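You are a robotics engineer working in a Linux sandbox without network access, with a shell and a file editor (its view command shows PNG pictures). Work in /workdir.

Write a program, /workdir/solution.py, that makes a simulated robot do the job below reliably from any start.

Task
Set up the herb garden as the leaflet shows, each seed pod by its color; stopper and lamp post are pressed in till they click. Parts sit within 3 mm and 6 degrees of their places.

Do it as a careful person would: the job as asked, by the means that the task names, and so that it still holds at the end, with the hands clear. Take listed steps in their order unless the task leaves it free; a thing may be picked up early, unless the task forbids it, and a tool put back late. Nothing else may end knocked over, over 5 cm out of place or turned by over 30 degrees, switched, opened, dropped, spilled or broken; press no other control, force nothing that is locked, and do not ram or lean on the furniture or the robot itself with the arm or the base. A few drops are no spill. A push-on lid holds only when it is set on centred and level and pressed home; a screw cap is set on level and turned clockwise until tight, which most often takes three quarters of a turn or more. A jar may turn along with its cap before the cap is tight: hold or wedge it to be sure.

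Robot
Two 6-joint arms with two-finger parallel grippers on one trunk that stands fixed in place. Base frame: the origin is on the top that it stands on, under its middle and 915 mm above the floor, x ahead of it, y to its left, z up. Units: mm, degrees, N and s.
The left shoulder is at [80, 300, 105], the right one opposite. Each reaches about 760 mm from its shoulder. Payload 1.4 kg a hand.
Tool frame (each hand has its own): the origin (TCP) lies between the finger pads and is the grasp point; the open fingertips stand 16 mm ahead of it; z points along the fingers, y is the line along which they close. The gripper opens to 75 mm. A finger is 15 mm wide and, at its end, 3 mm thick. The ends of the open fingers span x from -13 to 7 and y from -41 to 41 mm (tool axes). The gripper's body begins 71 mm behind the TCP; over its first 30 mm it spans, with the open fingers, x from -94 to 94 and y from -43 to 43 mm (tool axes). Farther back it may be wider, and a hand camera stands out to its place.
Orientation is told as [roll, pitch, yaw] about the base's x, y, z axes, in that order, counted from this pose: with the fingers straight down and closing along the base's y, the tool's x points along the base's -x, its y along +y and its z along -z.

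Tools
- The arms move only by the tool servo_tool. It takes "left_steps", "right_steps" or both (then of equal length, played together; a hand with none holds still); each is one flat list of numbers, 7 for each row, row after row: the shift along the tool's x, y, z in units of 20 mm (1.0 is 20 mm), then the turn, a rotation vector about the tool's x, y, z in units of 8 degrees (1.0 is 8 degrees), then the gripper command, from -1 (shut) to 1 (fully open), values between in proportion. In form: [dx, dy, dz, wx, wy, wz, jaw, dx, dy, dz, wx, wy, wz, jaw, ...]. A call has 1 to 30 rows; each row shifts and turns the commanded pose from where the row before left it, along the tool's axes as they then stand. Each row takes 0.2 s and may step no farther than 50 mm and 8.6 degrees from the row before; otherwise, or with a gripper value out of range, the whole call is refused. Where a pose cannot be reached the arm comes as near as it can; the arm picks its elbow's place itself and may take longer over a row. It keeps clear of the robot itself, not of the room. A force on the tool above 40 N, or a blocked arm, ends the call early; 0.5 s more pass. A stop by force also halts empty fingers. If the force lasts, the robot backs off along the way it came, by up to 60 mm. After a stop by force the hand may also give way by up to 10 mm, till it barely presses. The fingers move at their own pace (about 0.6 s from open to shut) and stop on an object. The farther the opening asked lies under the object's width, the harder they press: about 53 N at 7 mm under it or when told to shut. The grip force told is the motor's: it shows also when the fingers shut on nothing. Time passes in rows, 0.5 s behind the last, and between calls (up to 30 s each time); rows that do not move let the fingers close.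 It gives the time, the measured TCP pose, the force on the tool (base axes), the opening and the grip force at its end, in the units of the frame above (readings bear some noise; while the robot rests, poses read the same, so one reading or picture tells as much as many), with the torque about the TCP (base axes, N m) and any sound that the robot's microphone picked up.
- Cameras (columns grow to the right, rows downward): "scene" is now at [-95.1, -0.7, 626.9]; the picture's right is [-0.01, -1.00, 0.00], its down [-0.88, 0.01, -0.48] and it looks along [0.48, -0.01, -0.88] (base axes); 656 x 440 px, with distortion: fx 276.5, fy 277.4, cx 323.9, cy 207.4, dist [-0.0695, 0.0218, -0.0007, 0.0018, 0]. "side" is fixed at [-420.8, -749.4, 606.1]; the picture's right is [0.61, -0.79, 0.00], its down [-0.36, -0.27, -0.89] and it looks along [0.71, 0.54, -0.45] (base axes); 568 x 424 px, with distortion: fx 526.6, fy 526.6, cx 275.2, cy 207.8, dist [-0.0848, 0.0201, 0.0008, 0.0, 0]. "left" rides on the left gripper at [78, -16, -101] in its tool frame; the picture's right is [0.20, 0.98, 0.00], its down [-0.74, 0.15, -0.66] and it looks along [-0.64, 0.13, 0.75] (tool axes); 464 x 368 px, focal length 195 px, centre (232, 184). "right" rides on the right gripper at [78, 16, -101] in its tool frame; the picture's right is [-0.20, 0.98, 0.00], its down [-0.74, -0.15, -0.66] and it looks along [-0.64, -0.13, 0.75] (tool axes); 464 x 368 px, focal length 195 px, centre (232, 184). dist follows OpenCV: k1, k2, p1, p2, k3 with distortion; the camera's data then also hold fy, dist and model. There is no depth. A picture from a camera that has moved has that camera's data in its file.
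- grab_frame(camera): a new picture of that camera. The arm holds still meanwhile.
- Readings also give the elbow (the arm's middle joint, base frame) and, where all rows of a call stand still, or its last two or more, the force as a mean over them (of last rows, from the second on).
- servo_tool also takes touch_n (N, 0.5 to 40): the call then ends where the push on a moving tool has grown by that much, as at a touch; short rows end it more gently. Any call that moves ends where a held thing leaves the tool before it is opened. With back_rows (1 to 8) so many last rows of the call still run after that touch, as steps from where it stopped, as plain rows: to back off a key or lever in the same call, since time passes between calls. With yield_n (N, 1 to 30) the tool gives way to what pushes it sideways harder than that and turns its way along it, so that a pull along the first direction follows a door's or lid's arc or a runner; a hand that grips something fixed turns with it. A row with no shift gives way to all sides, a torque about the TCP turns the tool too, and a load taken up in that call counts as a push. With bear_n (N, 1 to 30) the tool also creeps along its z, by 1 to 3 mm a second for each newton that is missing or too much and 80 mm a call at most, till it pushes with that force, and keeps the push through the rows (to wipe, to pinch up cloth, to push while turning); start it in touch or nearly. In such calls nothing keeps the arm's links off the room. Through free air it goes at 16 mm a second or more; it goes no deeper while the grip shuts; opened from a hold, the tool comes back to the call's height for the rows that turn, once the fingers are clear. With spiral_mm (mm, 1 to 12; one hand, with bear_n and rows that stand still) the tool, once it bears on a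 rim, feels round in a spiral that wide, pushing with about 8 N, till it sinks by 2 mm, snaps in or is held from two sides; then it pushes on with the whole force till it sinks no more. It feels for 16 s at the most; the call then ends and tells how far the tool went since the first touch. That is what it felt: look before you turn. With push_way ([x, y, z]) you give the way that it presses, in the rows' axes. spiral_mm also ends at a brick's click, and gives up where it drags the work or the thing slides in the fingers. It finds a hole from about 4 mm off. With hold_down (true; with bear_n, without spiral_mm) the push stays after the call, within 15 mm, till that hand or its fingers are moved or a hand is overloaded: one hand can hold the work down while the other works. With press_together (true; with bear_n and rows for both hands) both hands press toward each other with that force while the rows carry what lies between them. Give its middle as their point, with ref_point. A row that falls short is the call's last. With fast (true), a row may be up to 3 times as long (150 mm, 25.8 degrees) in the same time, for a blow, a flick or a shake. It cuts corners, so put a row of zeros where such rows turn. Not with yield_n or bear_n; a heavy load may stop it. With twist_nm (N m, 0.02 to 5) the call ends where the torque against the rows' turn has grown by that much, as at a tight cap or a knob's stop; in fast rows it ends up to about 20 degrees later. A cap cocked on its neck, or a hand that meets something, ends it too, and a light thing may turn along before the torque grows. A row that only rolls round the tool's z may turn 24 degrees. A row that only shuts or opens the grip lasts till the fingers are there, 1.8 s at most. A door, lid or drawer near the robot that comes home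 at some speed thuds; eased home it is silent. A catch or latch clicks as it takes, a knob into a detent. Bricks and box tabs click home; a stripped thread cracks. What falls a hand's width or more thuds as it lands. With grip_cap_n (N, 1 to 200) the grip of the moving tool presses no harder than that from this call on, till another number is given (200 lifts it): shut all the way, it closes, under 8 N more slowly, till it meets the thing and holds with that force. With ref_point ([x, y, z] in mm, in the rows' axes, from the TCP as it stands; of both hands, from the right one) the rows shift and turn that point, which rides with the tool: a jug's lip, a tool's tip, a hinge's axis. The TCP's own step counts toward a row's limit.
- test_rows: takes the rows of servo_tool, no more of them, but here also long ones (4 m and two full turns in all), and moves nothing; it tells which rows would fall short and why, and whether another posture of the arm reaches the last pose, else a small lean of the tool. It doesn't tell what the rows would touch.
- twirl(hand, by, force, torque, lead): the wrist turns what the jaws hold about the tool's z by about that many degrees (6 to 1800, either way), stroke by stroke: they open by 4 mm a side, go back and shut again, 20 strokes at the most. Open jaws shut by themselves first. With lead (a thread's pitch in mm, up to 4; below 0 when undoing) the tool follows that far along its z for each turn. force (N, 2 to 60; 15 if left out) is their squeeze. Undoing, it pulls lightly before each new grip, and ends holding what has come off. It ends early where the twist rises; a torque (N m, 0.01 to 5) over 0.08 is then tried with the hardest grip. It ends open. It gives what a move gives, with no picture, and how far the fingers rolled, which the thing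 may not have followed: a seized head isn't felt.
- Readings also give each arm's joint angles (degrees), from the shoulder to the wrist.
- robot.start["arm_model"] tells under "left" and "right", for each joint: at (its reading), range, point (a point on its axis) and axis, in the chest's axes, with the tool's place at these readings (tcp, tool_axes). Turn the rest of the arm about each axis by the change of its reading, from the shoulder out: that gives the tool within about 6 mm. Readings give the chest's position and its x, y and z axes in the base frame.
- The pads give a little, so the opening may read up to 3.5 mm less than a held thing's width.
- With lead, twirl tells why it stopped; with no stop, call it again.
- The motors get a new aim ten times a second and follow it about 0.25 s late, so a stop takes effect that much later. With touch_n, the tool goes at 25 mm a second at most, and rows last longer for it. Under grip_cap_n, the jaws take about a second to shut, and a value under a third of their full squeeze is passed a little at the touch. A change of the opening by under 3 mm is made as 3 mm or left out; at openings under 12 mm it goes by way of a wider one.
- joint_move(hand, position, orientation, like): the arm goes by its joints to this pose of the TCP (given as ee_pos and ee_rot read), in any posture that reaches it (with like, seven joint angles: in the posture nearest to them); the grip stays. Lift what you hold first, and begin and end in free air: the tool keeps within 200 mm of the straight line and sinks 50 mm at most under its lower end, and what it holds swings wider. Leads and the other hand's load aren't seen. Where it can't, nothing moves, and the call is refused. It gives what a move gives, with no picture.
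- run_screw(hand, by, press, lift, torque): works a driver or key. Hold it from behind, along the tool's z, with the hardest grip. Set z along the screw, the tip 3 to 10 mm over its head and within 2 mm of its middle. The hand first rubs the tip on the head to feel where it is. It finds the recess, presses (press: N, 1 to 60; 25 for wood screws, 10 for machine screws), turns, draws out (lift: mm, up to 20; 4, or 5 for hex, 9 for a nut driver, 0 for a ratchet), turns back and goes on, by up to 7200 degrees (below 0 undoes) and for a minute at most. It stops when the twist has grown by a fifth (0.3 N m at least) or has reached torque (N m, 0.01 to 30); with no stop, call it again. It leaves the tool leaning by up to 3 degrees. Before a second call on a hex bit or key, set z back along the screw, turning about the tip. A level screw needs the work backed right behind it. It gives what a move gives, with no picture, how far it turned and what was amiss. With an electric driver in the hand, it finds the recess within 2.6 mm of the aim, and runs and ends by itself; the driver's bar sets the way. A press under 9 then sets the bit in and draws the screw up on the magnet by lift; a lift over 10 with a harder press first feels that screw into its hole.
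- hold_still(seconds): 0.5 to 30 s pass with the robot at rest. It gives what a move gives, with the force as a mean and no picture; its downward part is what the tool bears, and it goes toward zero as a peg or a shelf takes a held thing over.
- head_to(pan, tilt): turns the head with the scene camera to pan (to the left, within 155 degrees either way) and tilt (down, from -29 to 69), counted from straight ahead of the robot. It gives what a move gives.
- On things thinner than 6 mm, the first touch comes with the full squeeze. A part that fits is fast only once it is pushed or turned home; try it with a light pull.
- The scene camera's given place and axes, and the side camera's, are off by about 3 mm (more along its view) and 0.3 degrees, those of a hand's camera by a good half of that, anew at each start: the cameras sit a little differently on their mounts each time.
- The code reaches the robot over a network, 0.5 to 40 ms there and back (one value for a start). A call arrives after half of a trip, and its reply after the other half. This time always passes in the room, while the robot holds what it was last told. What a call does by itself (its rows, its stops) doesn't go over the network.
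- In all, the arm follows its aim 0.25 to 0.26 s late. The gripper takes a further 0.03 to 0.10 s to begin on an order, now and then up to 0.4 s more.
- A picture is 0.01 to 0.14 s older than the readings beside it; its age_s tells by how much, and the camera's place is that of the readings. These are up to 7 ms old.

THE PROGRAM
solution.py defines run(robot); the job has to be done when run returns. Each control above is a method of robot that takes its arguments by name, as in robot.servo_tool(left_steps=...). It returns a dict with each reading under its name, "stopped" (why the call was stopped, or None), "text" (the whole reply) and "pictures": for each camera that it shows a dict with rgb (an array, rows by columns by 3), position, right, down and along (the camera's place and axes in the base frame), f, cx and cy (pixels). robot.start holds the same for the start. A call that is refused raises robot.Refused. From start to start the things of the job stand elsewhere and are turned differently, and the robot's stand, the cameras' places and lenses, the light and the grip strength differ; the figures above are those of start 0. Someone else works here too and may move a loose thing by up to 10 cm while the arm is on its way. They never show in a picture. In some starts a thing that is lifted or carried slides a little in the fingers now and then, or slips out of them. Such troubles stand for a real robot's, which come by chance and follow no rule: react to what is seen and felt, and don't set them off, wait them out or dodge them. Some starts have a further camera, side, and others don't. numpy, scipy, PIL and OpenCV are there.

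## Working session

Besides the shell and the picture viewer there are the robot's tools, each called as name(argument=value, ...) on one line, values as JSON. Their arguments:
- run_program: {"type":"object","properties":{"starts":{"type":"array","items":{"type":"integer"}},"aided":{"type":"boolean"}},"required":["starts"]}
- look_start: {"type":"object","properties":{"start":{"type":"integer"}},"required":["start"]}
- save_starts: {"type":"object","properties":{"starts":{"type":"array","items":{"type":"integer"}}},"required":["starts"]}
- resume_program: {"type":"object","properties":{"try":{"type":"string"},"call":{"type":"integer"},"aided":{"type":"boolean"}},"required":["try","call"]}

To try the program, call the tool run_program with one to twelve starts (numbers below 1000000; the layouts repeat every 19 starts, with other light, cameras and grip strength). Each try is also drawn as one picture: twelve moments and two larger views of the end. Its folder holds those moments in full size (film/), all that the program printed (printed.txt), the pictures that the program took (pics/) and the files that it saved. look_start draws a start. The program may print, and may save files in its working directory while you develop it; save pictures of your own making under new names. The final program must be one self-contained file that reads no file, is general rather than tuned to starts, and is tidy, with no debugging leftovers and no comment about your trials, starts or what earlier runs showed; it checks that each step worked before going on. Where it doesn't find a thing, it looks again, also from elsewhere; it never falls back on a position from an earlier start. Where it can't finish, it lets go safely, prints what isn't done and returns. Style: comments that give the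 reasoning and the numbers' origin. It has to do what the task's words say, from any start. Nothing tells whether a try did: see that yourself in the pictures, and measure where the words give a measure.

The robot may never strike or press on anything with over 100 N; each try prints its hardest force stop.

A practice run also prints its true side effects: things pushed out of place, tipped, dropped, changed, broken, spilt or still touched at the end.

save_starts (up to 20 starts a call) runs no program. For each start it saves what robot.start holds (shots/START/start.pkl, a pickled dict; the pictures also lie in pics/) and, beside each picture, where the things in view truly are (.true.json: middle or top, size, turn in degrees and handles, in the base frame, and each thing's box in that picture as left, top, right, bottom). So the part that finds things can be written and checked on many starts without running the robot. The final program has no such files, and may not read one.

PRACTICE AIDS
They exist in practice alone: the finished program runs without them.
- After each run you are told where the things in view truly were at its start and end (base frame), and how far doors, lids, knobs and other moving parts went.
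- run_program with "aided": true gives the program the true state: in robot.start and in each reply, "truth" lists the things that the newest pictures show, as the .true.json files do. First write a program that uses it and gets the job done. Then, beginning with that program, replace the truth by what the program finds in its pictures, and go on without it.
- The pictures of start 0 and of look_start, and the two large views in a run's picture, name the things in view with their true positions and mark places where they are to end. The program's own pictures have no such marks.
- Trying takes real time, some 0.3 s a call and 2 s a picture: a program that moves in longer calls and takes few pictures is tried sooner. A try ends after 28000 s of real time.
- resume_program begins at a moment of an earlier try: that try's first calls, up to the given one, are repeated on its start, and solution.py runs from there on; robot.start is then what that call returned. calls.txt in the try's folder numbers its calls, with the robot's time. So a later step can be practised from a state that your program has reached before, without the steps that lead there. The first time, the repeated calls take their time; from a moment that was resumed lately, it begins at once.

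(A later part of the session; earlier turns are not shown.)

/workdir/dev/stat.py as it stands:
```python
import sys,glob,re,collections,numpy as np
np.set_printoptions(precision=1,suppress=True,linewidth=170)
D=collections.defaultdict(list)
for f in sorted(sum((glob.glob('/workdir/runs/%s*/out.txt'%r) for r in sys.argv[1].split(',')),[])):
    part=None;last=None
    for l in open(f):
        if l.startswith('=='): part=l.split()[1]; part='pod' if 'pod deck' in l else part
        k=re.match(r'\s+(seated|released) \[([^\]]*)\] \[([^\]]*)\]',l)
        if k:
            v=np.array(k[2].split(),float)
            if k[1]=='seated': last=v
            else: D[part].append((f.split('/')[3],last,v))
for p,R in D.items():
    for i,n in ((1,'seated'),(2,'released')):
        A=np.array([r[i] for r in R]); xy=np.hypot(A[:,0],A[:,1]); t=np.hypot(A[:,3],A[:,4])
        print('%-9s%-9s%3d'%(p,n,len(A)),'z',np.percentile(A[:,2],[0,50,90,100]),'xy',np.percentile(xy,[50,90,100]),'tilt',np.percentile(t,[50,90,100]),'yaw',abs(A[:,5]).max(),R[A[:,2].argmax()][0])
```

run_program(starts=[3,8,20,21,24,28,31,32,4,10,11,14], aided=true)

```text
start 3: the program ran to its end; ended at 486 s after 214 calls; force stops 0; side effects: none; picture: runs/030_start3/film.png
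truly, at the start (base frame, mm): herb garden tank middle [322.0, 39.0, 38.0], turned -80.0 degrees; water pump middle [335.0, 252.0, 32.0], turned -94.0 degrees; pod deck middle [228.0, 360.0, 21.0], turned -94.0 degrees; basil seed pod middle [245.0, -433.0, 33.0], turned -87.0 degrees; clear dome middle [302.0, -310.0, 23.0], turned -87.0 degrees; chili seed pod middle [250.0, -553.0, 33.0], turned -87.0 degrees; clear dome middle [305.0, -370.0, 23.0], turned -87.0 degrees; dill seed pod middle [239.0, -313.0, 33.0], turned -87.0 degrees; clear dome middle [308.0, -430.0, 23.0], turned -87.0 degrees; thyme seed pod middle [242.0, -373.0, 33.0], turned -87.0 degrees; clear dome middle [311.0, -490.0, 23.0], turned -87.0 degrees; mint seed pod middle [248.0, -493.0, 33.0], turned -87.0 degrees; clear dome middle [313.0, -550.0, 23.0], turned -87.0 degrees; orange dipstick middle [345.0, 392.0, 42.0], turned -94.0 degrees; grow lamp hood middle [415.0, -425.0, 26.0], turned -87.0 degrees; teal filler stopper middle [340.0, 327.0, 21.0], turned -94.0 degrees
truly, at the end (base frame, mm): herb garden tank middle [322.0, 39.0, 38.0], turned -80.0 degrees; water pump middle [339.0, 42.0, 31.0], turned -80.0 degrees; pod deck middle [309.0, 36.0, 78.0], turned -80.0 degrees; basil seed pod middle [245.0, -433.0, 33.0], turned -87.0 degrees; clear dome middle [302.0, -310.0, 23.0], turned -87.0 degrees; chili seed pod middle [250.0, -553.0, 33.0], turned -87.0 degrees; clear dome middle [305.0, -370.0, 23.0], turned -87.0 degrees; dill seed pod middle [239.0, -313.0, 33.0], turned -87.0 degrees; clear dome middle [308.0, -430.0, 23.0], turned -87.0 degrees; thyme seed pod middle [242.0, -373.0, 33.0], turned -87.0 degrees; clear dome middle [311.0, -490.0, 23.0], turned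 -87.0 degrees; mint seed pod middle [248.0, -493.0, 33.0], turned -87.0 degrees; clear dome middle [313.0, -550.0, 23.0], turned -87.0 degrees; orange dipstick middle [329.0, 386.0, 29.0], turned -58.0 degrees; grow lamp hood middle [415.0, -425.0, 26.0], turned -87.0 degrees; teal filler stopper middle [340.0, 327.0, 21.0], turned -94.0 degrees
Trouble with the deck: the tank cannot be found
Trouble with the dipstick: it does not go in
Trouble with the dipstick: the dipstick cannot be found
Trouble with the dipstick: the dipstick cannot be found
Stopped, as three attempts failed. Not done: dipstick, stopper, purple pod, blue pod, green pod, red pod, yellow pod, dome, dome, dome, dome, dome, post, hood.
calls 214 real 1270 cpu 85

start 8: the program ran to its end; ended at 426 s after 173 calls; force stops 0; side effects: none; picture: runs/030_start8/film.png
truly, at the start (base frame, mm): herb garden tank middle [314.0, 30.0, 38.0], turned -104.0 degrees; water pump middle [345.0, 238.0, 32.0], turned -89.0 degrees; pod deck middle [230.0, 336.0, 21.0], turned -89.0 degrees; basil seed pod middle [253.0, -424.0, 33.0], turned -88.0 degrees; clear dome middle [312.0, -302.0, 23.0], turned -88.0 degrees; chili seed pod middle [257.0, -544.0, 33.0], turned -88.0 degrees; clear dome middle [314.0, -362.0, 23.0], turned -88.0 degrees; dill seed pod middle [249.0, -304.0, 33.0], turned -88.0 degrees; clear dome middle [316.0, -422.0, 23.0], turned -88.0 degrees; thyme seed pod middle [251.0, -364.0, 33.0], turned -88.0 degrees; clear dome middle [318.0, -482.0, 23.0], turned -88.0 degrees; mint seed pod middle [255.0, -484.0, 33.0], turned -88.0 degrees; clear dome middle [320.0, -542.0, 23.0], turned -88.0 degrees; orange dipstick middle [343.0, 378.0, 42.0],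 turned -89.0 degrees; grow lamp hood middle [424.0, -419.0, 26.0], turned -88.0 degrees; teal filler stopper middle [344.0, 313.0, 21.0], turned -89.0 degrees
truly, at the end (base frame, mm): herb garden tank middle [331.0, 33.0, 38.0], turned -95.0 degrees; water pump middle [348.0, 31.0, 31.0], turned -96.0 degrees; pod deck middle [237.0, 337.0, 21.0], turned -89.0 degrees; basil seed pod middle [253.0, -424.0, 33.0], turned -88.0 degrees; clear dome middle [312.0, -302.0, 23.0], turned -88.0 degrees; chili seed pod middle [257.0, -544.0, 33.0], turned -88.0 degrees; clear dome middle [314.0, -362.0, 23.0], turned -88.0 degrees; dill seed pod middle [249.0, -304.0, 33.0], turned -88.0 degrees; clear dome middle [316.0, -422.0, 23.0], turned -88.0 degrees; thyme seed pod middle [251.0, -364.0, 33.0], turned -88.0 degrees; clear dome middle [318.0, -482.0, 23.0], turned -88.0 degrees; mint seed pod middle [255.0, -484.0, 33.0], turned -88.0 degrees; clear dome middle [320.0, -542.0, 23.0], turned -88.0 degrees; orange dipstick middle [343.0, 378.0, 42.0], turned -89.0 degrees; grow lamp hood middle [424.0, -419.0, 26.0], turned -88.0 degrees; teal filler stopper middle [344.0, 313.0, 21.0], turned -89.0 degrees
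Trouble with the deck: the tank cannot be found
Trouble with the deck: the tank cannot be found
Trouble with the deck: the tank cannot be found
Stopped, as three attempts failed. Not done: deck, dipstick, stopper, purple pod, blue pod, green pod, red pod, yellow pod, dome, dome, dome, dome, dome, post, hood.
calls 173 real 1164 cpu 84

start 20: the program ran to its end; ended at 1579 s after 856 calls; force stops 0; side effects: none; picture: runs/030_start20/film.png
truly, at the start (base frame, mm): herb garden tank middle [315.0, 49.0, 38.0], turned -92.0 degrees; water pump middle [379.0, 249.0, 32.0], turned -89.0 degrees; pod deck middle [263.0, 347.0, 21.0], turned -89.0 degrees; basil seed pod middle [250.0, -423.0, 33.0], turned -93.0 degrees; clear dome middle [319.0, -306.0, 23.0], turned -93.0 degrees; chili seed pod middle [243.0, -543.0, 33.0], turned -93.0 degrees; clear dome middle [315.0, -366.0, 23.0], turned -93.0 degrees; dill seed pod middle [256.0, -303.0, 33.0], turned -93.0 degrees; clear dome middle [312.0, -426.0, 23.0], turned -93.0 degrees; thyme seed pod middle [253.0, -363.0, 33.0], turned -93.0 degrees; clear dome middle [309.0, -486.0, 23.0], turned -93.0 degrees; mint seed pod middle [246.0, -483.0, 33.0], turned -93.0 degrees; clear dome middle [306.0, -546.0, 23.0], turned -93.0 degrees; orange dipstick middle [376.0, 389.0, 42.0], turned -89.0 degrees; grow lamp hood middle [420.0, -432.0, 26.0], turned -93.0 degrees; teal filler stopper middle [378.0, 324.0, 21.0], turned -89.0 degrees
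truly, at the end (base frame, mm): herb garden tank middle [305.0, 47.0, 38.0], turned -83.0 degrees; water pump middle [323.0, 49.0, 31.0], turned -82.0 degrees; pod deck middle [292.0, 46.0, 78.0], turned -83.0 degrees; basil seed pod middle [253.0, 111.0, 61.0], turned -76.0 degrees; clear dome middle [313.0, 94.0, 90.0], turned -57.0 degrees; chili seed pod middle [261.0, 41.0, 61.0], turned -121.0 degrees; clear dome middle [325.0, 4.0, 90.0], turned -10.0 degrees; dill seed pod middle [270.0, -28.0, 62.0], turned -107.0 degrees; clear dome middle [252.0, 111.0, 90.0], turned 14.0 degrees; thyme seed pod middle [312.0, 94.0, 61.0], turned -89.0 degrees; clear dome middle [93.0, 39.0, 14.0], turned 155.0 degrees; mint seed pod middle [324.0, 4.0, 60.0], turned -74.0 degrees; clear dome middle [267.0, -31.0, 93.0], turned -11.0 degrees; orange dipstick middle [346.0, -36.0, 54.0], turned 92.0 degrees; grow lamp hood middle [328.0, -1.0, 122.0], turned -61.0 degrees; teal filler stopper middle [325.0, 138.0, 76.0], turned -113.0 degrees
Trouble with the pump: it slipped out of the fingers
Trouble with the stopper: it does not go in
Trouble with the hood: it does not sit right
Trouble with the hood: it does not go in
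Trouble with the hood: the hood cannot be found
Stopped, as three attempts failed. Not done: hood.
calls 856 real 5689 cpu 215

start 21: the program ran to its end; ended at 1412 s after 720 calls; force stops 0; side effects: none; picture: runs/030_start21/film.png
truly, at the start (base frame, mm): herb garden tank middle [305.0, 37.0, 38.0], turned -101.0 degrees; water pump middle [310.0, 249.0, 32.0], turned -101.0 degrees; pod deck middle [217.0, 368.0, 21.0], turned -101.0 degrees; basil seed pod middle [246.0, -432.0, 33.0], turned -85.0 degrees; clear dome middle [297.0, -307.0, 23.0], turned -85.0 degrees; chili seed pod middle [257.0, -552.0, 33.0], turned -85.0 degrees; clear dome middle [303.0, -367.0, 23.0], turned -85.0 degrees; dill seed pod middle [235.0, -313.0, 33.0], turned -85.0 degrees; clear dome middle [308.0, -426.0, 23.0], turned -85.0 degrees; thyme seed pod middle [240.0, -372.0, 33.0], turned -85.0 degrees; clear dome middle [314.0, -486.0, 23.0], turned -85.0 degrees; mint seed pod middle [251.0, -492.0, 33.0], turned -85.0 degrees; clear dome middle [320.0, -546.0, 23.0], turned -85.0 degrees; orange dipstick middle [336.0, 386.0, 42.0], turned -101.0 degrees; grow lamp hood middle [416.0, -416.0, 26.0], turned -85.0 degrees; teal filler stopper middle [324.0, 322.0, 21.0], turned -101.0 degrees
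truly, at the end (base frame, mm): herb garden tank middle [297.0, 32.0, 38.0], turned -86.0 degrees; water pump middle [314.0, 33.0, 31.0], turned -87.0 degrees; pod deck middle [284.0, 32.0, 78.0], turned -87.0 degrees; basil seed pod middle [250.0, 100.0, 61.0], turned -91.0 degrees; clear dome middle [307.0, 78.0, 90.0], turned -34.0 degrees; chili seed pod middle [254.0, 30.0, 61.0], turned -78.0 degrees; clear dome middle [312.0, -12.0, 90.0], turned -22.0 degrees; dill seed pod middle [258.0, -39.0, 61.0], turned -97.0 degrees; clear dome middle [251.0, 99.0, 90.0], turned -14.0 degrees; thyme seed pod middle [307.0, 78.0, 61.0], turned -95.0 degrees; clear dome middle [254.0, 30.0, 90.0], turned 23.0 degrees; mint seed pod middle [313.0, -11.0, 61.0], turned -78.0 degrees; clear dome middle [258.0, -40.0, 90.0], turned -6.0 degrees; orange dipstick middle [333.0, -54.0, 54.0], turned -98.0 degrees; grow lamp hood middle [410.0, -424.0, 26.0], turned -87.0 degrees; teal filler stopper middle [323.0, 122.0, 76.0], turned -132.0 degrees
Trouble with the hood: it does not go in
Trouble with the hood: it does not go in
Trouble with the hood: it does not go in
Stopped, as three attempts failed. Not done: hood.
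calls 720 real 5073 cpu 174

start 24: the program ran to its end; ended at 1379 s after 698 calls; force stops 0; side effects: none; picture: runs/030_start24/film.png
truly, at the start (base frame, mm): herb garden tank middle [307.0, 27.0, 38.0], turned -109.0 degrees; water pump middle [378.0, 258.0, 32.0], turned -88.0 degrees; pod deck middle [260.0, 354.0, 21.0], turned -88.0 degrees; basil seed pod middle [238.0, -413.0, 33.0], turned -91.0 degrees; clear dome middle [304.0, -295.0, 23.0], turned -91.0 degrees; chili seed pod middle [236.0, -533.0, 33.0], turned -91.0 degrees; clear dome middle [303.0, -355.0, 23.0], turned -91.0 degrees; dill seed pod middle [241.0, -293.0, 33.0], turned -91.0 degrees; clear dome middle [301.0, -415.0, 23.0], turned -91.0 degrees; thyme seed pod middle [240.0, -353.0, 33.0], turned -91.0 degrees; clear dome middle [300.0, -475.0, 23.0], turned -91.0 degrees; mint seed pod middle [237.0, -473.0, 33.0], turned -91.0 degrees; clear dome middle [299.0, -534.0, 23.0], turned -91.0 degrees; orange dipstick middle [373.0, 398.0, 42.0], turned -88.0 degrees; grow lamp hood middle [409.0, -417.0, 26.0], turned -91.0 degrees; teal filler stopper middle [375.0, 333.0, 21.0], turned -88.0 degrees
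truly, at the end (base frame, mm): herb garden tank middle [297.0, 28.0, 38.0], turned -89.0 degrees; water pump middle [314.0, 29.0, 31.0], turned -89.0 degrees; pod deck middle [285.0, 28.0, 78.0], turned -89.0 degrees; basil seed pod middle [254.0, 97.0, 61.0], turned -94.0 degrees; clear dome middle [310.0, 72.0, 90.0], turned -28.0 degrees; chili seed pod middle [255.0, 27.0, 61.0], turned -87.0 degrees; clear dome middle [312.0, -17.0, 90.0], turned -24.0 degrees; dill seed pod middle [257.0, -43.0, 61.0], turned -33.0 degrees; clear dome middle [254.0, 96.0, 90.0], turned 24.0 degrees; thyme seed pod middle [310.0, 73.0, 61.0], turned -55.0 degrees; clear dome middle [255.0, 27.0, 90.0], turned -10.0 degrees; mint seed pod middle [312.0, -16.0, 61.0], turned -108.0 degrees; clear dome middle [257.0, -42.0, 90.0], turned 26.0 degrees; orange dipstick middle [331.0, -59.0, 54.0], turned -82.0 degrees; grow lamp hood middle [320.0, 28.0, 212.0], turned -89.0 degrees; teal filler stopper middle [327.0, 117.0, 76.0], turned 166.0 degrees
Trouble with the dome: it does not go in
Trouble with the dome: it does not go in
Trouble with the hood: it does not sit right
calls 698 real 4911 cpu 173

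start 28: the program ran to its end; ended at 948 s after 492 calls; force stops 0; side effects: none; picture: runs/030_start28/film.png
truly, at the start (base frame, mm): herb garden tank middle [288.0, 17.0, 38.0], turned -55.0 degrees; water pump middle [360.0, 246.0, 32.0], turned -94.0 degrees; pod deck middle [254.0, 354.0, 21.0], turned -94.0 degrees; basil seed pod middle [258.0, -419.0, 33.0], turned -87.0 degrees; clear dome middle [314.0, -296.0, 23.0], turned -87.0 degrees; chili seed pod middle [265.0, -539.0, 33.0], turned -87.0 degrees; clear dome middle [318.0, -356.0, 23.0], turned -87.0 degrees; dill seed pod middle [251.0, -299.0, 33.0], turned -87.0 degrees; clear dome middle [321.0, -415.0, 23.0], turned -87.0 degrees; thyme seed pod middle [255.0, -359.0, 33.0], turned -87.0 degrees; clear dome middle [324.0, -475.0, 23.0], turned -87.0 degrees; mint seed pod middle [262.0, -479.0, 33.0], turned -87.0 degrees; clear dome middle [328.0, -535.0, 23.0], turned -87.0 degrees; orange dipstick middle [371.0, 385.0, 42.0], turned -94.0 degrees; grow lamp hood middle [428.0, -409.0, 26.0], turned -87.0 degrees; teal filler stopper middle [366.0, 321.0, 21.0], turned -94.0 degrees
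truly, at the end (base frame, mm): herb garden tank middle [296.0, 14.0, 38.0], turned -79.0 degrees; water pump middle [314.0, 17.0, 31.0], turned -79.0 degrees; pod deck middle [284.0, 12.0, 78.0], turned -79.0 degrees; basil seed pod middle [241.0, 74.0, 61.0], turned -18.0 degrees; clear dome middle [300.0, 61.0, 90.0], turned -31.0 degrees; chili seed pod middle [254.0, 6.0, 61.0], turned 9.0 degrees; clear dome middle [318.0, -27.0, 90.0], turned -37.0 degrees; dill seed pod middle [267.0, -62.0, 61.0], turned -88.0 degrees; clear dome middle [241.0, 75.0, 90.0], turned 11.0 degrees; thyme seed pod middle [301.0, 61.0, 61.0], turned -87.0 degrees; clear dome middle [253.0, 6.0, 90.0], turned -2.0 degrees; mint seed pod middle [318.0, -28.0, 61.0], turned -14.0 degrees; clear dome middle [267.0, -63.0, 90.0], turned 21.0 degrees; orange dipstick middle [344.0, -66.0, 54.0], turned -10.0 degrees; grow lamp hood middle [318.0, 20.0, 212.0], turned -80.0 degrees; teal filler stopper middle [310.0, 106.0, 76.0], turned -124.0 degrees
calls 492 real 2800 cpu 120

start 31: the program ran to its end; ended at 1016 s after 527 calls; force stops 0; side effects: none; picture: runs/030_start31/film.png
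truly, at the start (base frame, mm): herb garden tank middle [274.0, 44.0, 38.0], turned -98.0 degrees; water pump middle [373.0, 252.0, 32.0], turned -91.0 degrees; pod deck middle [261.0, 354.0, 21.0], turned -91.0 degrees; basil seed pod middle [240.0, -426.0, 33.0], turned -86.0 degrees; clear dome middle [296.0, -303.0, 23.0], turned -86.0 degrees; chili seed pod middle [248.0, -546.0, 33.0], turned -86.0 degrees; clear dome middle [300.0, -363.0, 23.0], turned -86.0 degrees; dill seed pod middle [233.0, -307.0, 33.0], turned -86.0 degrees; clear dome middle [303.0, -423.0, 23.0], turned -86.0 degrees; thyme seed pod middle [237.0, -367.0, 33.0], turned -86.0 degrees; clear dome middle [307.0, -482.0, 23.0], turned -86.0 degrees; mint seed pod middle [244.0, -486.0, 33.0], turned -86.0 degrees; clear dome middle [311.0, -542.0, 23.0], turned -86.0 degrees; orange dipstick middle [376.0, 392.0, 42.0], turned -91.0 degrees; grow lamp hood middle [411.0, -416.0, 26.0], turned -86.0 degrees; teal filler stopper middle [375.0, 327.0, 21.0], turned -91.0 degrees
truly, at the end (base frame, mm): herb garden tank middle [264.0, 41.0, 38.0], turned -84.0 degrees; water pump middle [281.0, 43.0, 31.0], turned -84.0 degrees; pod deck middle [251.0, 39.0, 78.0], turned -84.0 degrees; basil seed pod middle [213.0, 106.0, 61.0], turned -83.0 degrees; clear dome middle [272.0, 86.0, 90.0], turned 17.0 degrees; chili seed pod middle [220.0, 35.0, 61.0], turned -79.0 degrees; clear dome middle [281.0, -3.0, 90.0], turned -18.0 degrees; dill seed pod middle [228.0, -35.0, 61.0], turned -83.0 degrees; clear dome middle [214.0, 106.0, 90.0], turned 7.0 degrees; thyme seed pod middle [272.0, 86.0, 61.0], turned -84.0 degrees; clear dome middle [220.0, 35.0, 90.0], turned 21.0 degrees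; mint seed pod middle [282.0, -3.0, 61.0], turned -85.0 degrees; clear dome middle [228.0, -35.0, 90.0], turned 6.0 degrees; orange dipstick middle [303.0, -43.0, 54.0], turned -133.0 degrees; grow lamp hood middle [286.0, 43.0, 212.0], turned -84.0 degrees; teal filler stopper middle [285.0, 131.0, 76.0], turned -130.0 degrees
Trouble with the hood: it does not sit right
calls 527 real 3014 cpu 131

start 32: the program ran to its end; ended at 874 s after 441 calls; force stops 0; side effects: none; picture: runs/030_start32/film.png
truly, at the start (base frame, mm): herb garden tank middle [258.0, 47.0, 38.0], turned -95.0 degrees; water pump middle [373.0, 260.0, 32.0], turned -95.0 degrees; pod deck middle [268.0, 368.0, 21.0], turned -95.0 degrees; basil seed pod middle [263.0, -414.0, 33.0], turned -93.0 degrees; clear dome middle [333.0, -298.0, 23.0], turned -93.0 degrees; chili seed pod middle [256.0, -534.0, 33.0], turned -93.0 degrees; clear dome middle [329.0, -358.0, 23.0], turned -93.0 degrees; dill seed pod middle [270.0, -294.0, 33.0], turned -93.0 degrees; clear dome middle [325.0, -418.0, 23.0], turned -93.0 degrees; thyme seed pod middle [266.0, -354.0, 33.0], turned -93.0 degrees; clear dome middle [322.0, -478.0, 23.0], turned -93.0 degrees; mint seed pod middle [259.0, -474.0, 33.0], turned -93.0 degrees; clear dome middle [318.0, -538.0, 23.0], turned -93.0 degrees; orange dipstick middle [385.0, 399.0, 42.0], turned -95.0 degrees; grow lamp hood middle [433.0, -424.0, 26.0], turned -93.0 degrees; teal filler stopper middle [379.0, 334.0, 21.0], turned -95.0 degrees
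truly, at the end (base frame, mm): herb garden tank middle [248.0, 44.0, 38.0], turned -82.0 degrees; water pump middle [265.0, 46.0, 31.0], turned -83.0 degrees; pod deck middle [236.0, 42.0, 78.0], turned -83.0 degrees; basil seed pod middle [196.0, 107.0, 61.0], turned -76.0 degrees; clear dome middle [255.0, 89.0, 90.0], turned -22.0 degrees; chili seed pod middle [206.0, 39.0, 61.0], turned -98.0 degrees; clear dome middle [267.0, 1.0, 90.0], turned -25.0 degrees; dill seed pod middle [214.0, -32.0, 61.0], turned -91.0 degrees; clear dome middle [196.0, 107.0, 90.0], turned 7.0 degrees; thyme seed pod middle [255.0, 90.0, 61.0], turned -83.0 degrees; clear dome middle [206.0, 39.0, 90.0], turned 1.0 degrees; mint seed pod middle [267.0, 1.0, 61.0], turned -82.0 degrees; clear dome middle [213.0, -32.0, 90.0], turned 7.0 degrees; orange dipstick middle [290.0, -40.0, 54.0], turned -147.0 degrees; grow lamp hood middle [271.0, 47.0, 212.0], turned -83.0 degrees; teal filler stopper middle [268.0, 135.0, 76.0], turned 142.0 degrees
calls 441 real 2534 cpu 111

start 4: the program ran to its end; ended at 1314 s after 687 calls; force stops 0; side effects: walnut was pushed out of place; spinner was pushed out of place; spinner crank was changed; garden hood is still touched; picture: runs/030_start4/film.png
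truly, at the start (base frame, mm): herb garden tank middle [314.0, 45.0, 38.0], turned -90.0 degrees; water pump middle [375.0, 249.0, 32.0], turned -91.0 degrees; pod deck middle [263.0, 352.0, 21.0], turned -91.0 degrees; basil seed pod middle [245.0, -413.0, 33.0], turned -91.0 degrees; clear dome middle [310.0, -295.0, 23.0], turned -91.0 degrees; chili seed pod middle [243.0, -533.0, 33.0], turned -91.0 degrees; clear dome middle [309.0, -355.0, 23.0], turned -91.0 degrees; dill seed pod middle [247.0, -293.0, 33.0], turned -91.0 degrees; clear dome middle [308.0, -415.0, 23.0], turned -91.0 degrees; thyme seed pod middle [246.0, -353.0, 33.0], turned -91.0 degrees; clear dome middle [307.0, -475.0, 23.0], turned -91.0 degrees; mint seed pod middle [244.0, -473.0, 33.0], turned -91.0 degrees; clear dome middle [306.0, -535.0, 23.0], turned -91.0 degrees; orange dipstick middle [378.0, 389.0, 42.0], turned -91.0 degrees; grow lamp hood middle [416.0, -416.0, 26.0], turned -91.0 degrees; teal filler stopper middle [377.0, 324.0, 21.0], turned -91.0 degrees
truly, at the end (base frame, mm): herb garden tank middle [216.0, 355.0, 46.0], turned 67.0 degrees; water pump middle [199.0, 361.0, 39.0], turned 67.0 degrees; pod deck middle [226.0, 351.0, 85.0], turned 67.0 degrees; basil seed pod middle [227.0, 276.0, 67.0], turned 75.0 degrees; clear dome middle [186.0, 320.0, 97.0], turned 128.0 degrees; chili seed pod middle [254.0, 339.0, 68.0], turned 89.0 degrees; clear dome middle [220.0, 401.0, 98.0], turned -176.0 degrees; dill seed pod middle [282.0, 404.0, 69.0], turned 60.0 degrees; clear dome middle [227.0, 275.0, 97.0], turned 81.0 degrees; thyme seed pod middle [186.0, 320.0, 67.0], turned 167.0 degrees; clear dome middle [250.0, 374.0, 93.0], turned -109.0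 degrees; mint seed pod middle [220.0, 402.0, 69.0], turned 90.0 degrees; clear dome middle [282.0, 403.0, 99.0], turned 155.0 degrees; orange dipstick middle [220.0, 449.0, 63.0], turned -120.0 degrees; grow lamp hood middle [-55.0, -705.0, 222.0], turned 163.0 degrees; teal filler stopper middle [152.0, 286.0, 82.0], turned 22.0 degrees
Trouble with the dome: it does not go in
Trouble with the hood: the tank cannot be found
The right arm goes on from where it is: it found no way there; nothing moved
The right arm goes on from where it is: it found no way there; nothing moved
Trouble with the hood: the tank cannot be found
The right arm goes on from where it is: it found no way there; nothing moved
The right arm goes on from where it is: it found no way there; nothing moved
Trouble with the hood: the arm was stopped on its way
The right arm goes on from where it is: it found no way there; nothing moved
The right arm goes on from where it is: it found no way there; nothing moved
Stopped, as the arm was stopped on its way. Not done: hood.
calls 687 real 4772 cpu 182

start 10: the program ran to its end; ended at 889 s after 452 calls; force stops 0; side effects: none; picture: runs/030_start10/film.png
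truly, at the start (base frame, mm): herb garden tank middle [306.0, 53.0, 38.0], turned -91.0 degrees; water pump middle [383.0, 239.0, 32.0], turned -90.0 degrees; pod deck middle [269.0, 339.0, 21.0], turned -90.0 degrees; basil seed pod middle [254.0, -431.0, 33.0], turned -85.0 degrees; clear dome middle [305.0, -306.0, 23.0], turned -85.0 degrees; chili seed pod middle [265.0, -550.0, 33.0], turned -85.0 degrees; clear dome middle [311.0, -365.0, 23.0], turned -85.0 degrees; dill seed pod middle [243.0, -311.0, 33.0], turned -85.0 degrees; clear dome middle [316.0, -425.0, 23.0], turned -85.0 degrees; thyme seed pod middle [248.0, -371.0, 33.0], turned -85.0 degrees; clear dome middle [322.0, -485.0, 23.0], turned -85.0 degrees; mint seed pod middle [259.0, -491.0, 33.0], turned -85.0 degrees; clear dome middle [327.0, -545.0, 23.0], turned -85.0 degrees; orange dipstick middle [383.0, 379.0, 42.0], turned -90.0 degrees; grow lamp hood middle [423.0, -415.0, 26.0], turned -85.0 degrees; teal filler stopper middle [383.0, 314.0, 21.0], turned -90.0 degrees
truly, at the end (base frame, mm): herb garden tank middle [297.0, 50.0, 38.0], turned -83.0 degrees; water pump middle [314.0, 52.0, 31.0], turned -83.0 degrees; pod deck middle [284.0, 48.0, 78.0], turned -83.0 degrees; basil seed pod middle [245.0, 113.0, 61.0], turned -83.0 degrees; clear dome middle [303.0, 96.0, 90.0], turned -38.0 degrees; chili seed pod middle [254.0, 43.0, 61.0], turned -79.0 degrees; clear dome middle [315.0, 6.0, 90.0], turned -23.0 degrees; dill seed pod middle [263.0, -26.0, 61.0], turned -82.0 degrees; clear dome middle [245.0, 114.0, 90.0], turned 6.0 degrees; thyme seed pod middle [303.0, 95.0, 61.0], turned -83.0 degrees; clear dome middle [254.0, 43.0, 90.0], turned 22.0 degrees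; mint seed pod middle [315.0, 6.0, 61.0], turned -82.0 degrees; clear dome middle [263.0, -27.0, 90.0], turned 7.0 degrees; orange dipstick middle [340.0, -34.0, 54.0], turned -143.0 degrees; grow lamp hood middle [319.0, 54.0, 212.0], turned -84.0 degrees; teal filler stopper middle [316.0, 141.0, 76.0], turned 143.0 degrees
calls 452 real 2500 cpu 114

start 11: the program ran to its end; ended at 1072 s after 561 calls; force stops 0; side effects: none; picture: runs/030_start11/film.png
truly, at the start (base frame, mm): herb garden tank middle [324.0, 38.0, 38.0], turned -96.0 degrees; water pump middle [332.0, 238.0, 32.0], turned -98.0 degrees; pod deck middle [234.0, 354.0, 21.0], turned -98.0 degrees; basil seed pod middle [241.0, -413.0, 33.0], turned -94.0 degrees; clear dome middle [313.0, -299.0, 23.0], turned -94.0 degrees; chili seed pod middle [232.0, -533.0, 33.0], turned -94.0 degrees; clear dome middle [308.0, -358.0, 23.0], turned -94.0 degrees; dill seed pod middle [250.0, -294.0, 33.0], turned -94.0 degrees; clear dome middle [304.0, -418.0, 23.0], turned -94.0 degrees; thyme seed pod middle [246.0, -353.0, 33.0], turned -94.0 degrees; clear dome middle [299.0, -478.0, 23.0], turned -94.0 degrees; mint seed pod middle [236.0, -473.0, 33.0], turned -94.0 degrees; clear dome middle [294.0, -538.0, 23.0], turned -94.0 degrees; orange dipstick middle [352.0, 376.0, 42.0], turned -98.0 degrees; grow lamp hood middle [411.0, -426.0, 26.0], turned -94.0 degrees; teal filler stopper middle [343.0, 312.0, 21.0], turned -98.0 degrees
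truly, at the end (base frame, mm): herb garden tank middle [310.0, 36.0, 38.0], turned -84.0 degrees; water pump middle [327.0, 38.0, 31.0], turned -84.0 degrees; pod deck middle [298.0, 34.0, 78.0], turned -84.0 degrees; basil seed pod middle [260.0, 101.0, 61.0], turned -78.0 degrees; clear dome middle [319.0, 82.0, 90.0], turned -39.0 degrees; chili seed pod middle [269.0, 31.0, 61.0], turned -78.0 degrees; clear dome middle [330.0, -8.0, 90.0], turned -24.0 degrees; dill seed pod middle [277.0, -39.0, 61.0], turned -87.0 degrees; clear dome middle [261.0, 100.0, 90.0], turned 7.0 degrees; thyme seed pod middle [319.0, 82.0, 61.0], turned -87.0 degrees; clear dome middle [270.0, 31.0, 90.0], turned -4.0 degrees; mint seed pod middle [329.0, -8.0, 61.0], turned -84.0 degrees; clear dome middle [277.0, -39.0, 90.0], turned -4.0 degrees; orange dipstick middle [352.0, -48.0, 54.0], turned -106.0 degrees; grow lamp hood middle [333.0, 39.0, 212.0], turned -84.0 degrees; teal filler stopper middle [332.0, 127.0, 76.0], turned -128.0 degrees
Trouble with the hood: it does not sit right
Trouble with the hood: it does not sit right
Trouble with the hood: it does not sit right
Stopped, as three attempts failed. Not done: hood.
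calls 561 real 3292 cpu 141

start 14: the program ran to its end; ended at 1484 s after 753 calls; force stops 0; side effects: none; picture: runs/030_start14/film.png
truly, at the start (base frame, mm): herb garden tank middle [319.0, 39.0, 38.0], turned -77.0 degrees; water pump middle [319.0, 255.0, 32.0], turned -108.0 degrees; pod deck middle [241.0, 385.0, 21.0], turned -108.0 degrees; basil seed pod middle [238.0, -434.0, 33.0], turned -88.0 degrees; clear dome middle [296.0, -312.0, 23.0], turned -88.0 degrees; chili seed pod middle [242.0, -554.0, 33.0], turned -88.0 degrees; clear dome middle [298.0, -372.0, 23.0], turned -88.0 degrees; dill seed pod middle [233.0, -314.0, 33.0], turned -88.0 degrees; clear dome middle [301.0, -432.0, 23.0], turned -88.0 degrees; thyme seed pod middle [235.0, -374.0, 33.0], turned -88.0 degrees; clear dome middle [303.0, -492.0, 23.0], turned -88.0 degrees; mint seed pod middle [240.0, -494.0, 33.0], turned -88.0 degrees; clear dome middle [305.0, -551.0, 23.0], turned -88.0 degrees; orange dipstick middle [361.0, 388.0, 42.0], turned -108.0 degrees; grow lamp hood middle [408.0, -427.0, 26.0], turned -88.0 degrees; teal filler stopper middle [342.0, 327.0, 21.0], turned -108.0 degrees
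truly, at the end (base frame, mm): herb garden tank middle [319.0, 41.0, 38.0], turned -78.0 degrees; water pump middle [335.0, 45.0, 31.0], turned -78.0 degrees; pod deck middle [307.0, 39.0, 78.0], turned -78.0 degrees; basil seed pod middle [263.0, 102.0, 61.0], turned -146.0 degrees; clear dome middle [323.0, 89.0, 90.0], turned -45.0 degrees; chili seed pod middle [277.0, 33.0, 61.0], turned -100.0 degrees; clear dome middle [341.0, 1.0, 90.0], turned -40.0 degrees; dill seed pod middle [292.0, -36.0, 61.0], turned -116.0 degrees; clear dome middle [264.0, 102.0, 90.0], turned -6.0 degrees; thyme seed pod middle [323.0, 89.0, 61.0], turned -84.0 degrees; clear dome middle [278.0, 33.0, 90.0], turned 8.0 degrees; mint seed pod middle [341.0, 1.0, 61.0], turned -70.0 degrees; clear dome middle [292.0, -36.0, 90.0], turned -9.0 degrees; orange dipstick middle [368.0, -37.0, 54.0], turned 138.0 degrees; grow lamp hood middle [417.0, -427.0, 26.0], turned -89.0 degrees; teal filler stopper middle [331.0, 135.0, 76.0], turned -154.0 degrees
Trouble with the hood: it does not go in
Trouble with the hood: it does not go in
Trouble with the hood: it does not go in
Stopped, as three attempts failed. Not done: hood.
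calls 753 real 5307 cpu 183
```

```bash
cd /workdir && python dev/sum.py 030; python dev/stat.py 030; wc -l src/*.py; cat dev/o.sh
```

```text
030_start3 last: dipstick | deck spot-tank*7; deck!the tank cannot be found; deck spot-tank*2; deck w-deck; dipstick!it does not go in; dipstick spot-dipstick*7; dipstick!the dipstick cannot be found; dipstick spot-dipstick*7; dipstick!the dipstick cannot be found; dipstick x6
030_start4 last: hood | stopper x5; dome-purple w-dome; dome-purple!it does not go in; dome-purple x7; dome-blue spot-dome; dome-green x2; dome-yellow spot-dome*3; dome-yellow x3; hood spot-tank; hood w-camera; hood spot-tank*6; hood!the tank cannot be found; hood "the left upper arm leant on something, up to 8 N"; hood w-hand; hood "right hand out of reach, approached as far as the arm can: r"*5; hood spot-tank*3; hood "the left upper arm leant on something, up to 5 N"; hood spot-tank*4; hood!the tank cannot be found; hood "right hand out of reach, approached as far as the arm can: r"; hood!the arm was stopped on its w; hood "right hand out of reach, approached as far as the arm can: r"
030_start8 last: deck | deck spot-tank*7; deck!the tank cannot be found; deck spot-tank*2; deck w-deck; deck spot-tank*5; deck!the tank cannot be found; deck spot-tank*2; deck w-deck; deck spot-tank*5; deck!the tank cannot be found
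030_start10 last: hood | dome-purple x2
030_start11 last: hood | pump x2; dome-purple x2; hood rock; hood!it does not sit right; hood rock; hood!it does not sit right; hood rock; hood!it does not sit right; hood x3
030_start14 last: hood | deck x2; stopper x2; dome-purple x3; dome-green w-dome; dome-green x2; hood!it does not go in*3; hood x18
030_start20 last: hood | pump "stopped in row 5 (left hand): the held thing left the tool; "; pump!it slipped out of the finger; pump spot-pump*2; pump w-hand; stopper!it does not go in; stopper x7; purple x4; blue x3; green x4; red x2; dome-purple x5; dome-blue w-dome; dome-blue x5; dome-green x4; hood rock; hood!it does not sit right; hood!it does not go in; hood spot-hood*7; hood!the hood cannot be found; hood x7
030_start21 last: hood | pump x2; dipstick x2; hood!it does not go in*3; hood x18
030_start24 last: hood | stopper x2; purple x2; dome-purple w-dome; dome-purple rock; dome-purple w-dome*6; dome-purple!it does not go in; dome-purple w-dome; dome-purple x7; dome-red!it does not go in; dome-red x7; post w-post; post rock*4; post x6; hood rock*2; hood!it does not sit right; hood x2
030_start28 last: hood | pump x2; deck x3; blue x2; dome-yellow w-dome; hood x2
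030_start31 last: hood | dipstick x2; stopper x4; dome-purple spot-dome; hood!it does not sit right; hood x2
030_start32 last: hood | 
pump     seated    13 z [-3.1 -0.5 -0.1 -0.1] xy [ 2.6 12.  12.9] tilt [1.2 2.2 2.3] yaw 1.2 030_start10
pump     released  13 z [-4.9 -2.3 -1.6 -1.3] xy [3.6 4.8 8.7] tilt [2.4 3.2 4.3] yaw 1.2 030_start32
deck     seated    11 z [-0.9 -0.1  0.8  1.3] xy [0.9 1.7 2.1] tilt [0.4 0.7 0.9] yaw 0.4 030_start11
deck     released  11 z [-0.9 -0.1  0.4  0.7] xy [0.9 1.2 1.3] tilt [0.5 0.7 1.1] yaw 0.5 030_start32
dipstick seated    10 z [-0.8 -0.3  0.6  0.7] xy [0.6 1.  1.3] tilt [0.3 0.5 0.5] yaw 0.0 030_start31
dipstick released  10 z [-0.7 -0.1  1.   1. ] xy [0.7 1.1 1.7] tilt [0.5 1.  1. ] yaw 0.0 030_start11
pod      seated    50 z [-1.7  0.1  1.1  2.3] xy [0.7 1.3 2. ] tilt [0.3 0.6 0.9] yaw 0.0 030_start32
pod      released  50 z [-1.1 -0.1  0.6  1.2] xy [0.7 1.5 2.4] tilt [0.4 0.7 1.1] yaw 0.0 030_start32
dome     seated    50 z [-1.7 -0.6  0.3  0.8] xy [0.7 1.5 2.1] tilt [0.4 1.2 5.2] yaw 0.1 030_start4
dome     released  50 z [-1.8 -1.  -0.4  0.6] xy [0.7 1.3 1.7] tilt [0.6 1.3 4.5] yaw 0.1 030_start20
hood     seated    23 z [1.6 3.1 3.5 3.6] xy [1.6 2.5 2.6] tilt [1.5 2.4 2.6] yaw 0.9 030_start31
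hood     released  23 z [1.8 3.6 4.6 4.9] xy [1.3 2.6 3.4] tilt [1.2 1.7 1.7] yaw 2.8 030_start20
  104 src/a_geometry.py
  174 src/b_shapes.py
  158 src/c_view.py
  399 src/d_world.py
  182 src/e_arm.py
  186 src/f_gardener.py
  390 src/g_job.py
 1593 total
#!/bin/bash
# o.sh RUN_startS [extra grep -v pattern]
grep -v "spot\|glide\|travel${2:+\\|$2}" /workdir/runs/$1/out.txt | sed 's/sd \[[^]]*\]//; s/  */ /g' | cut -c1-130
```

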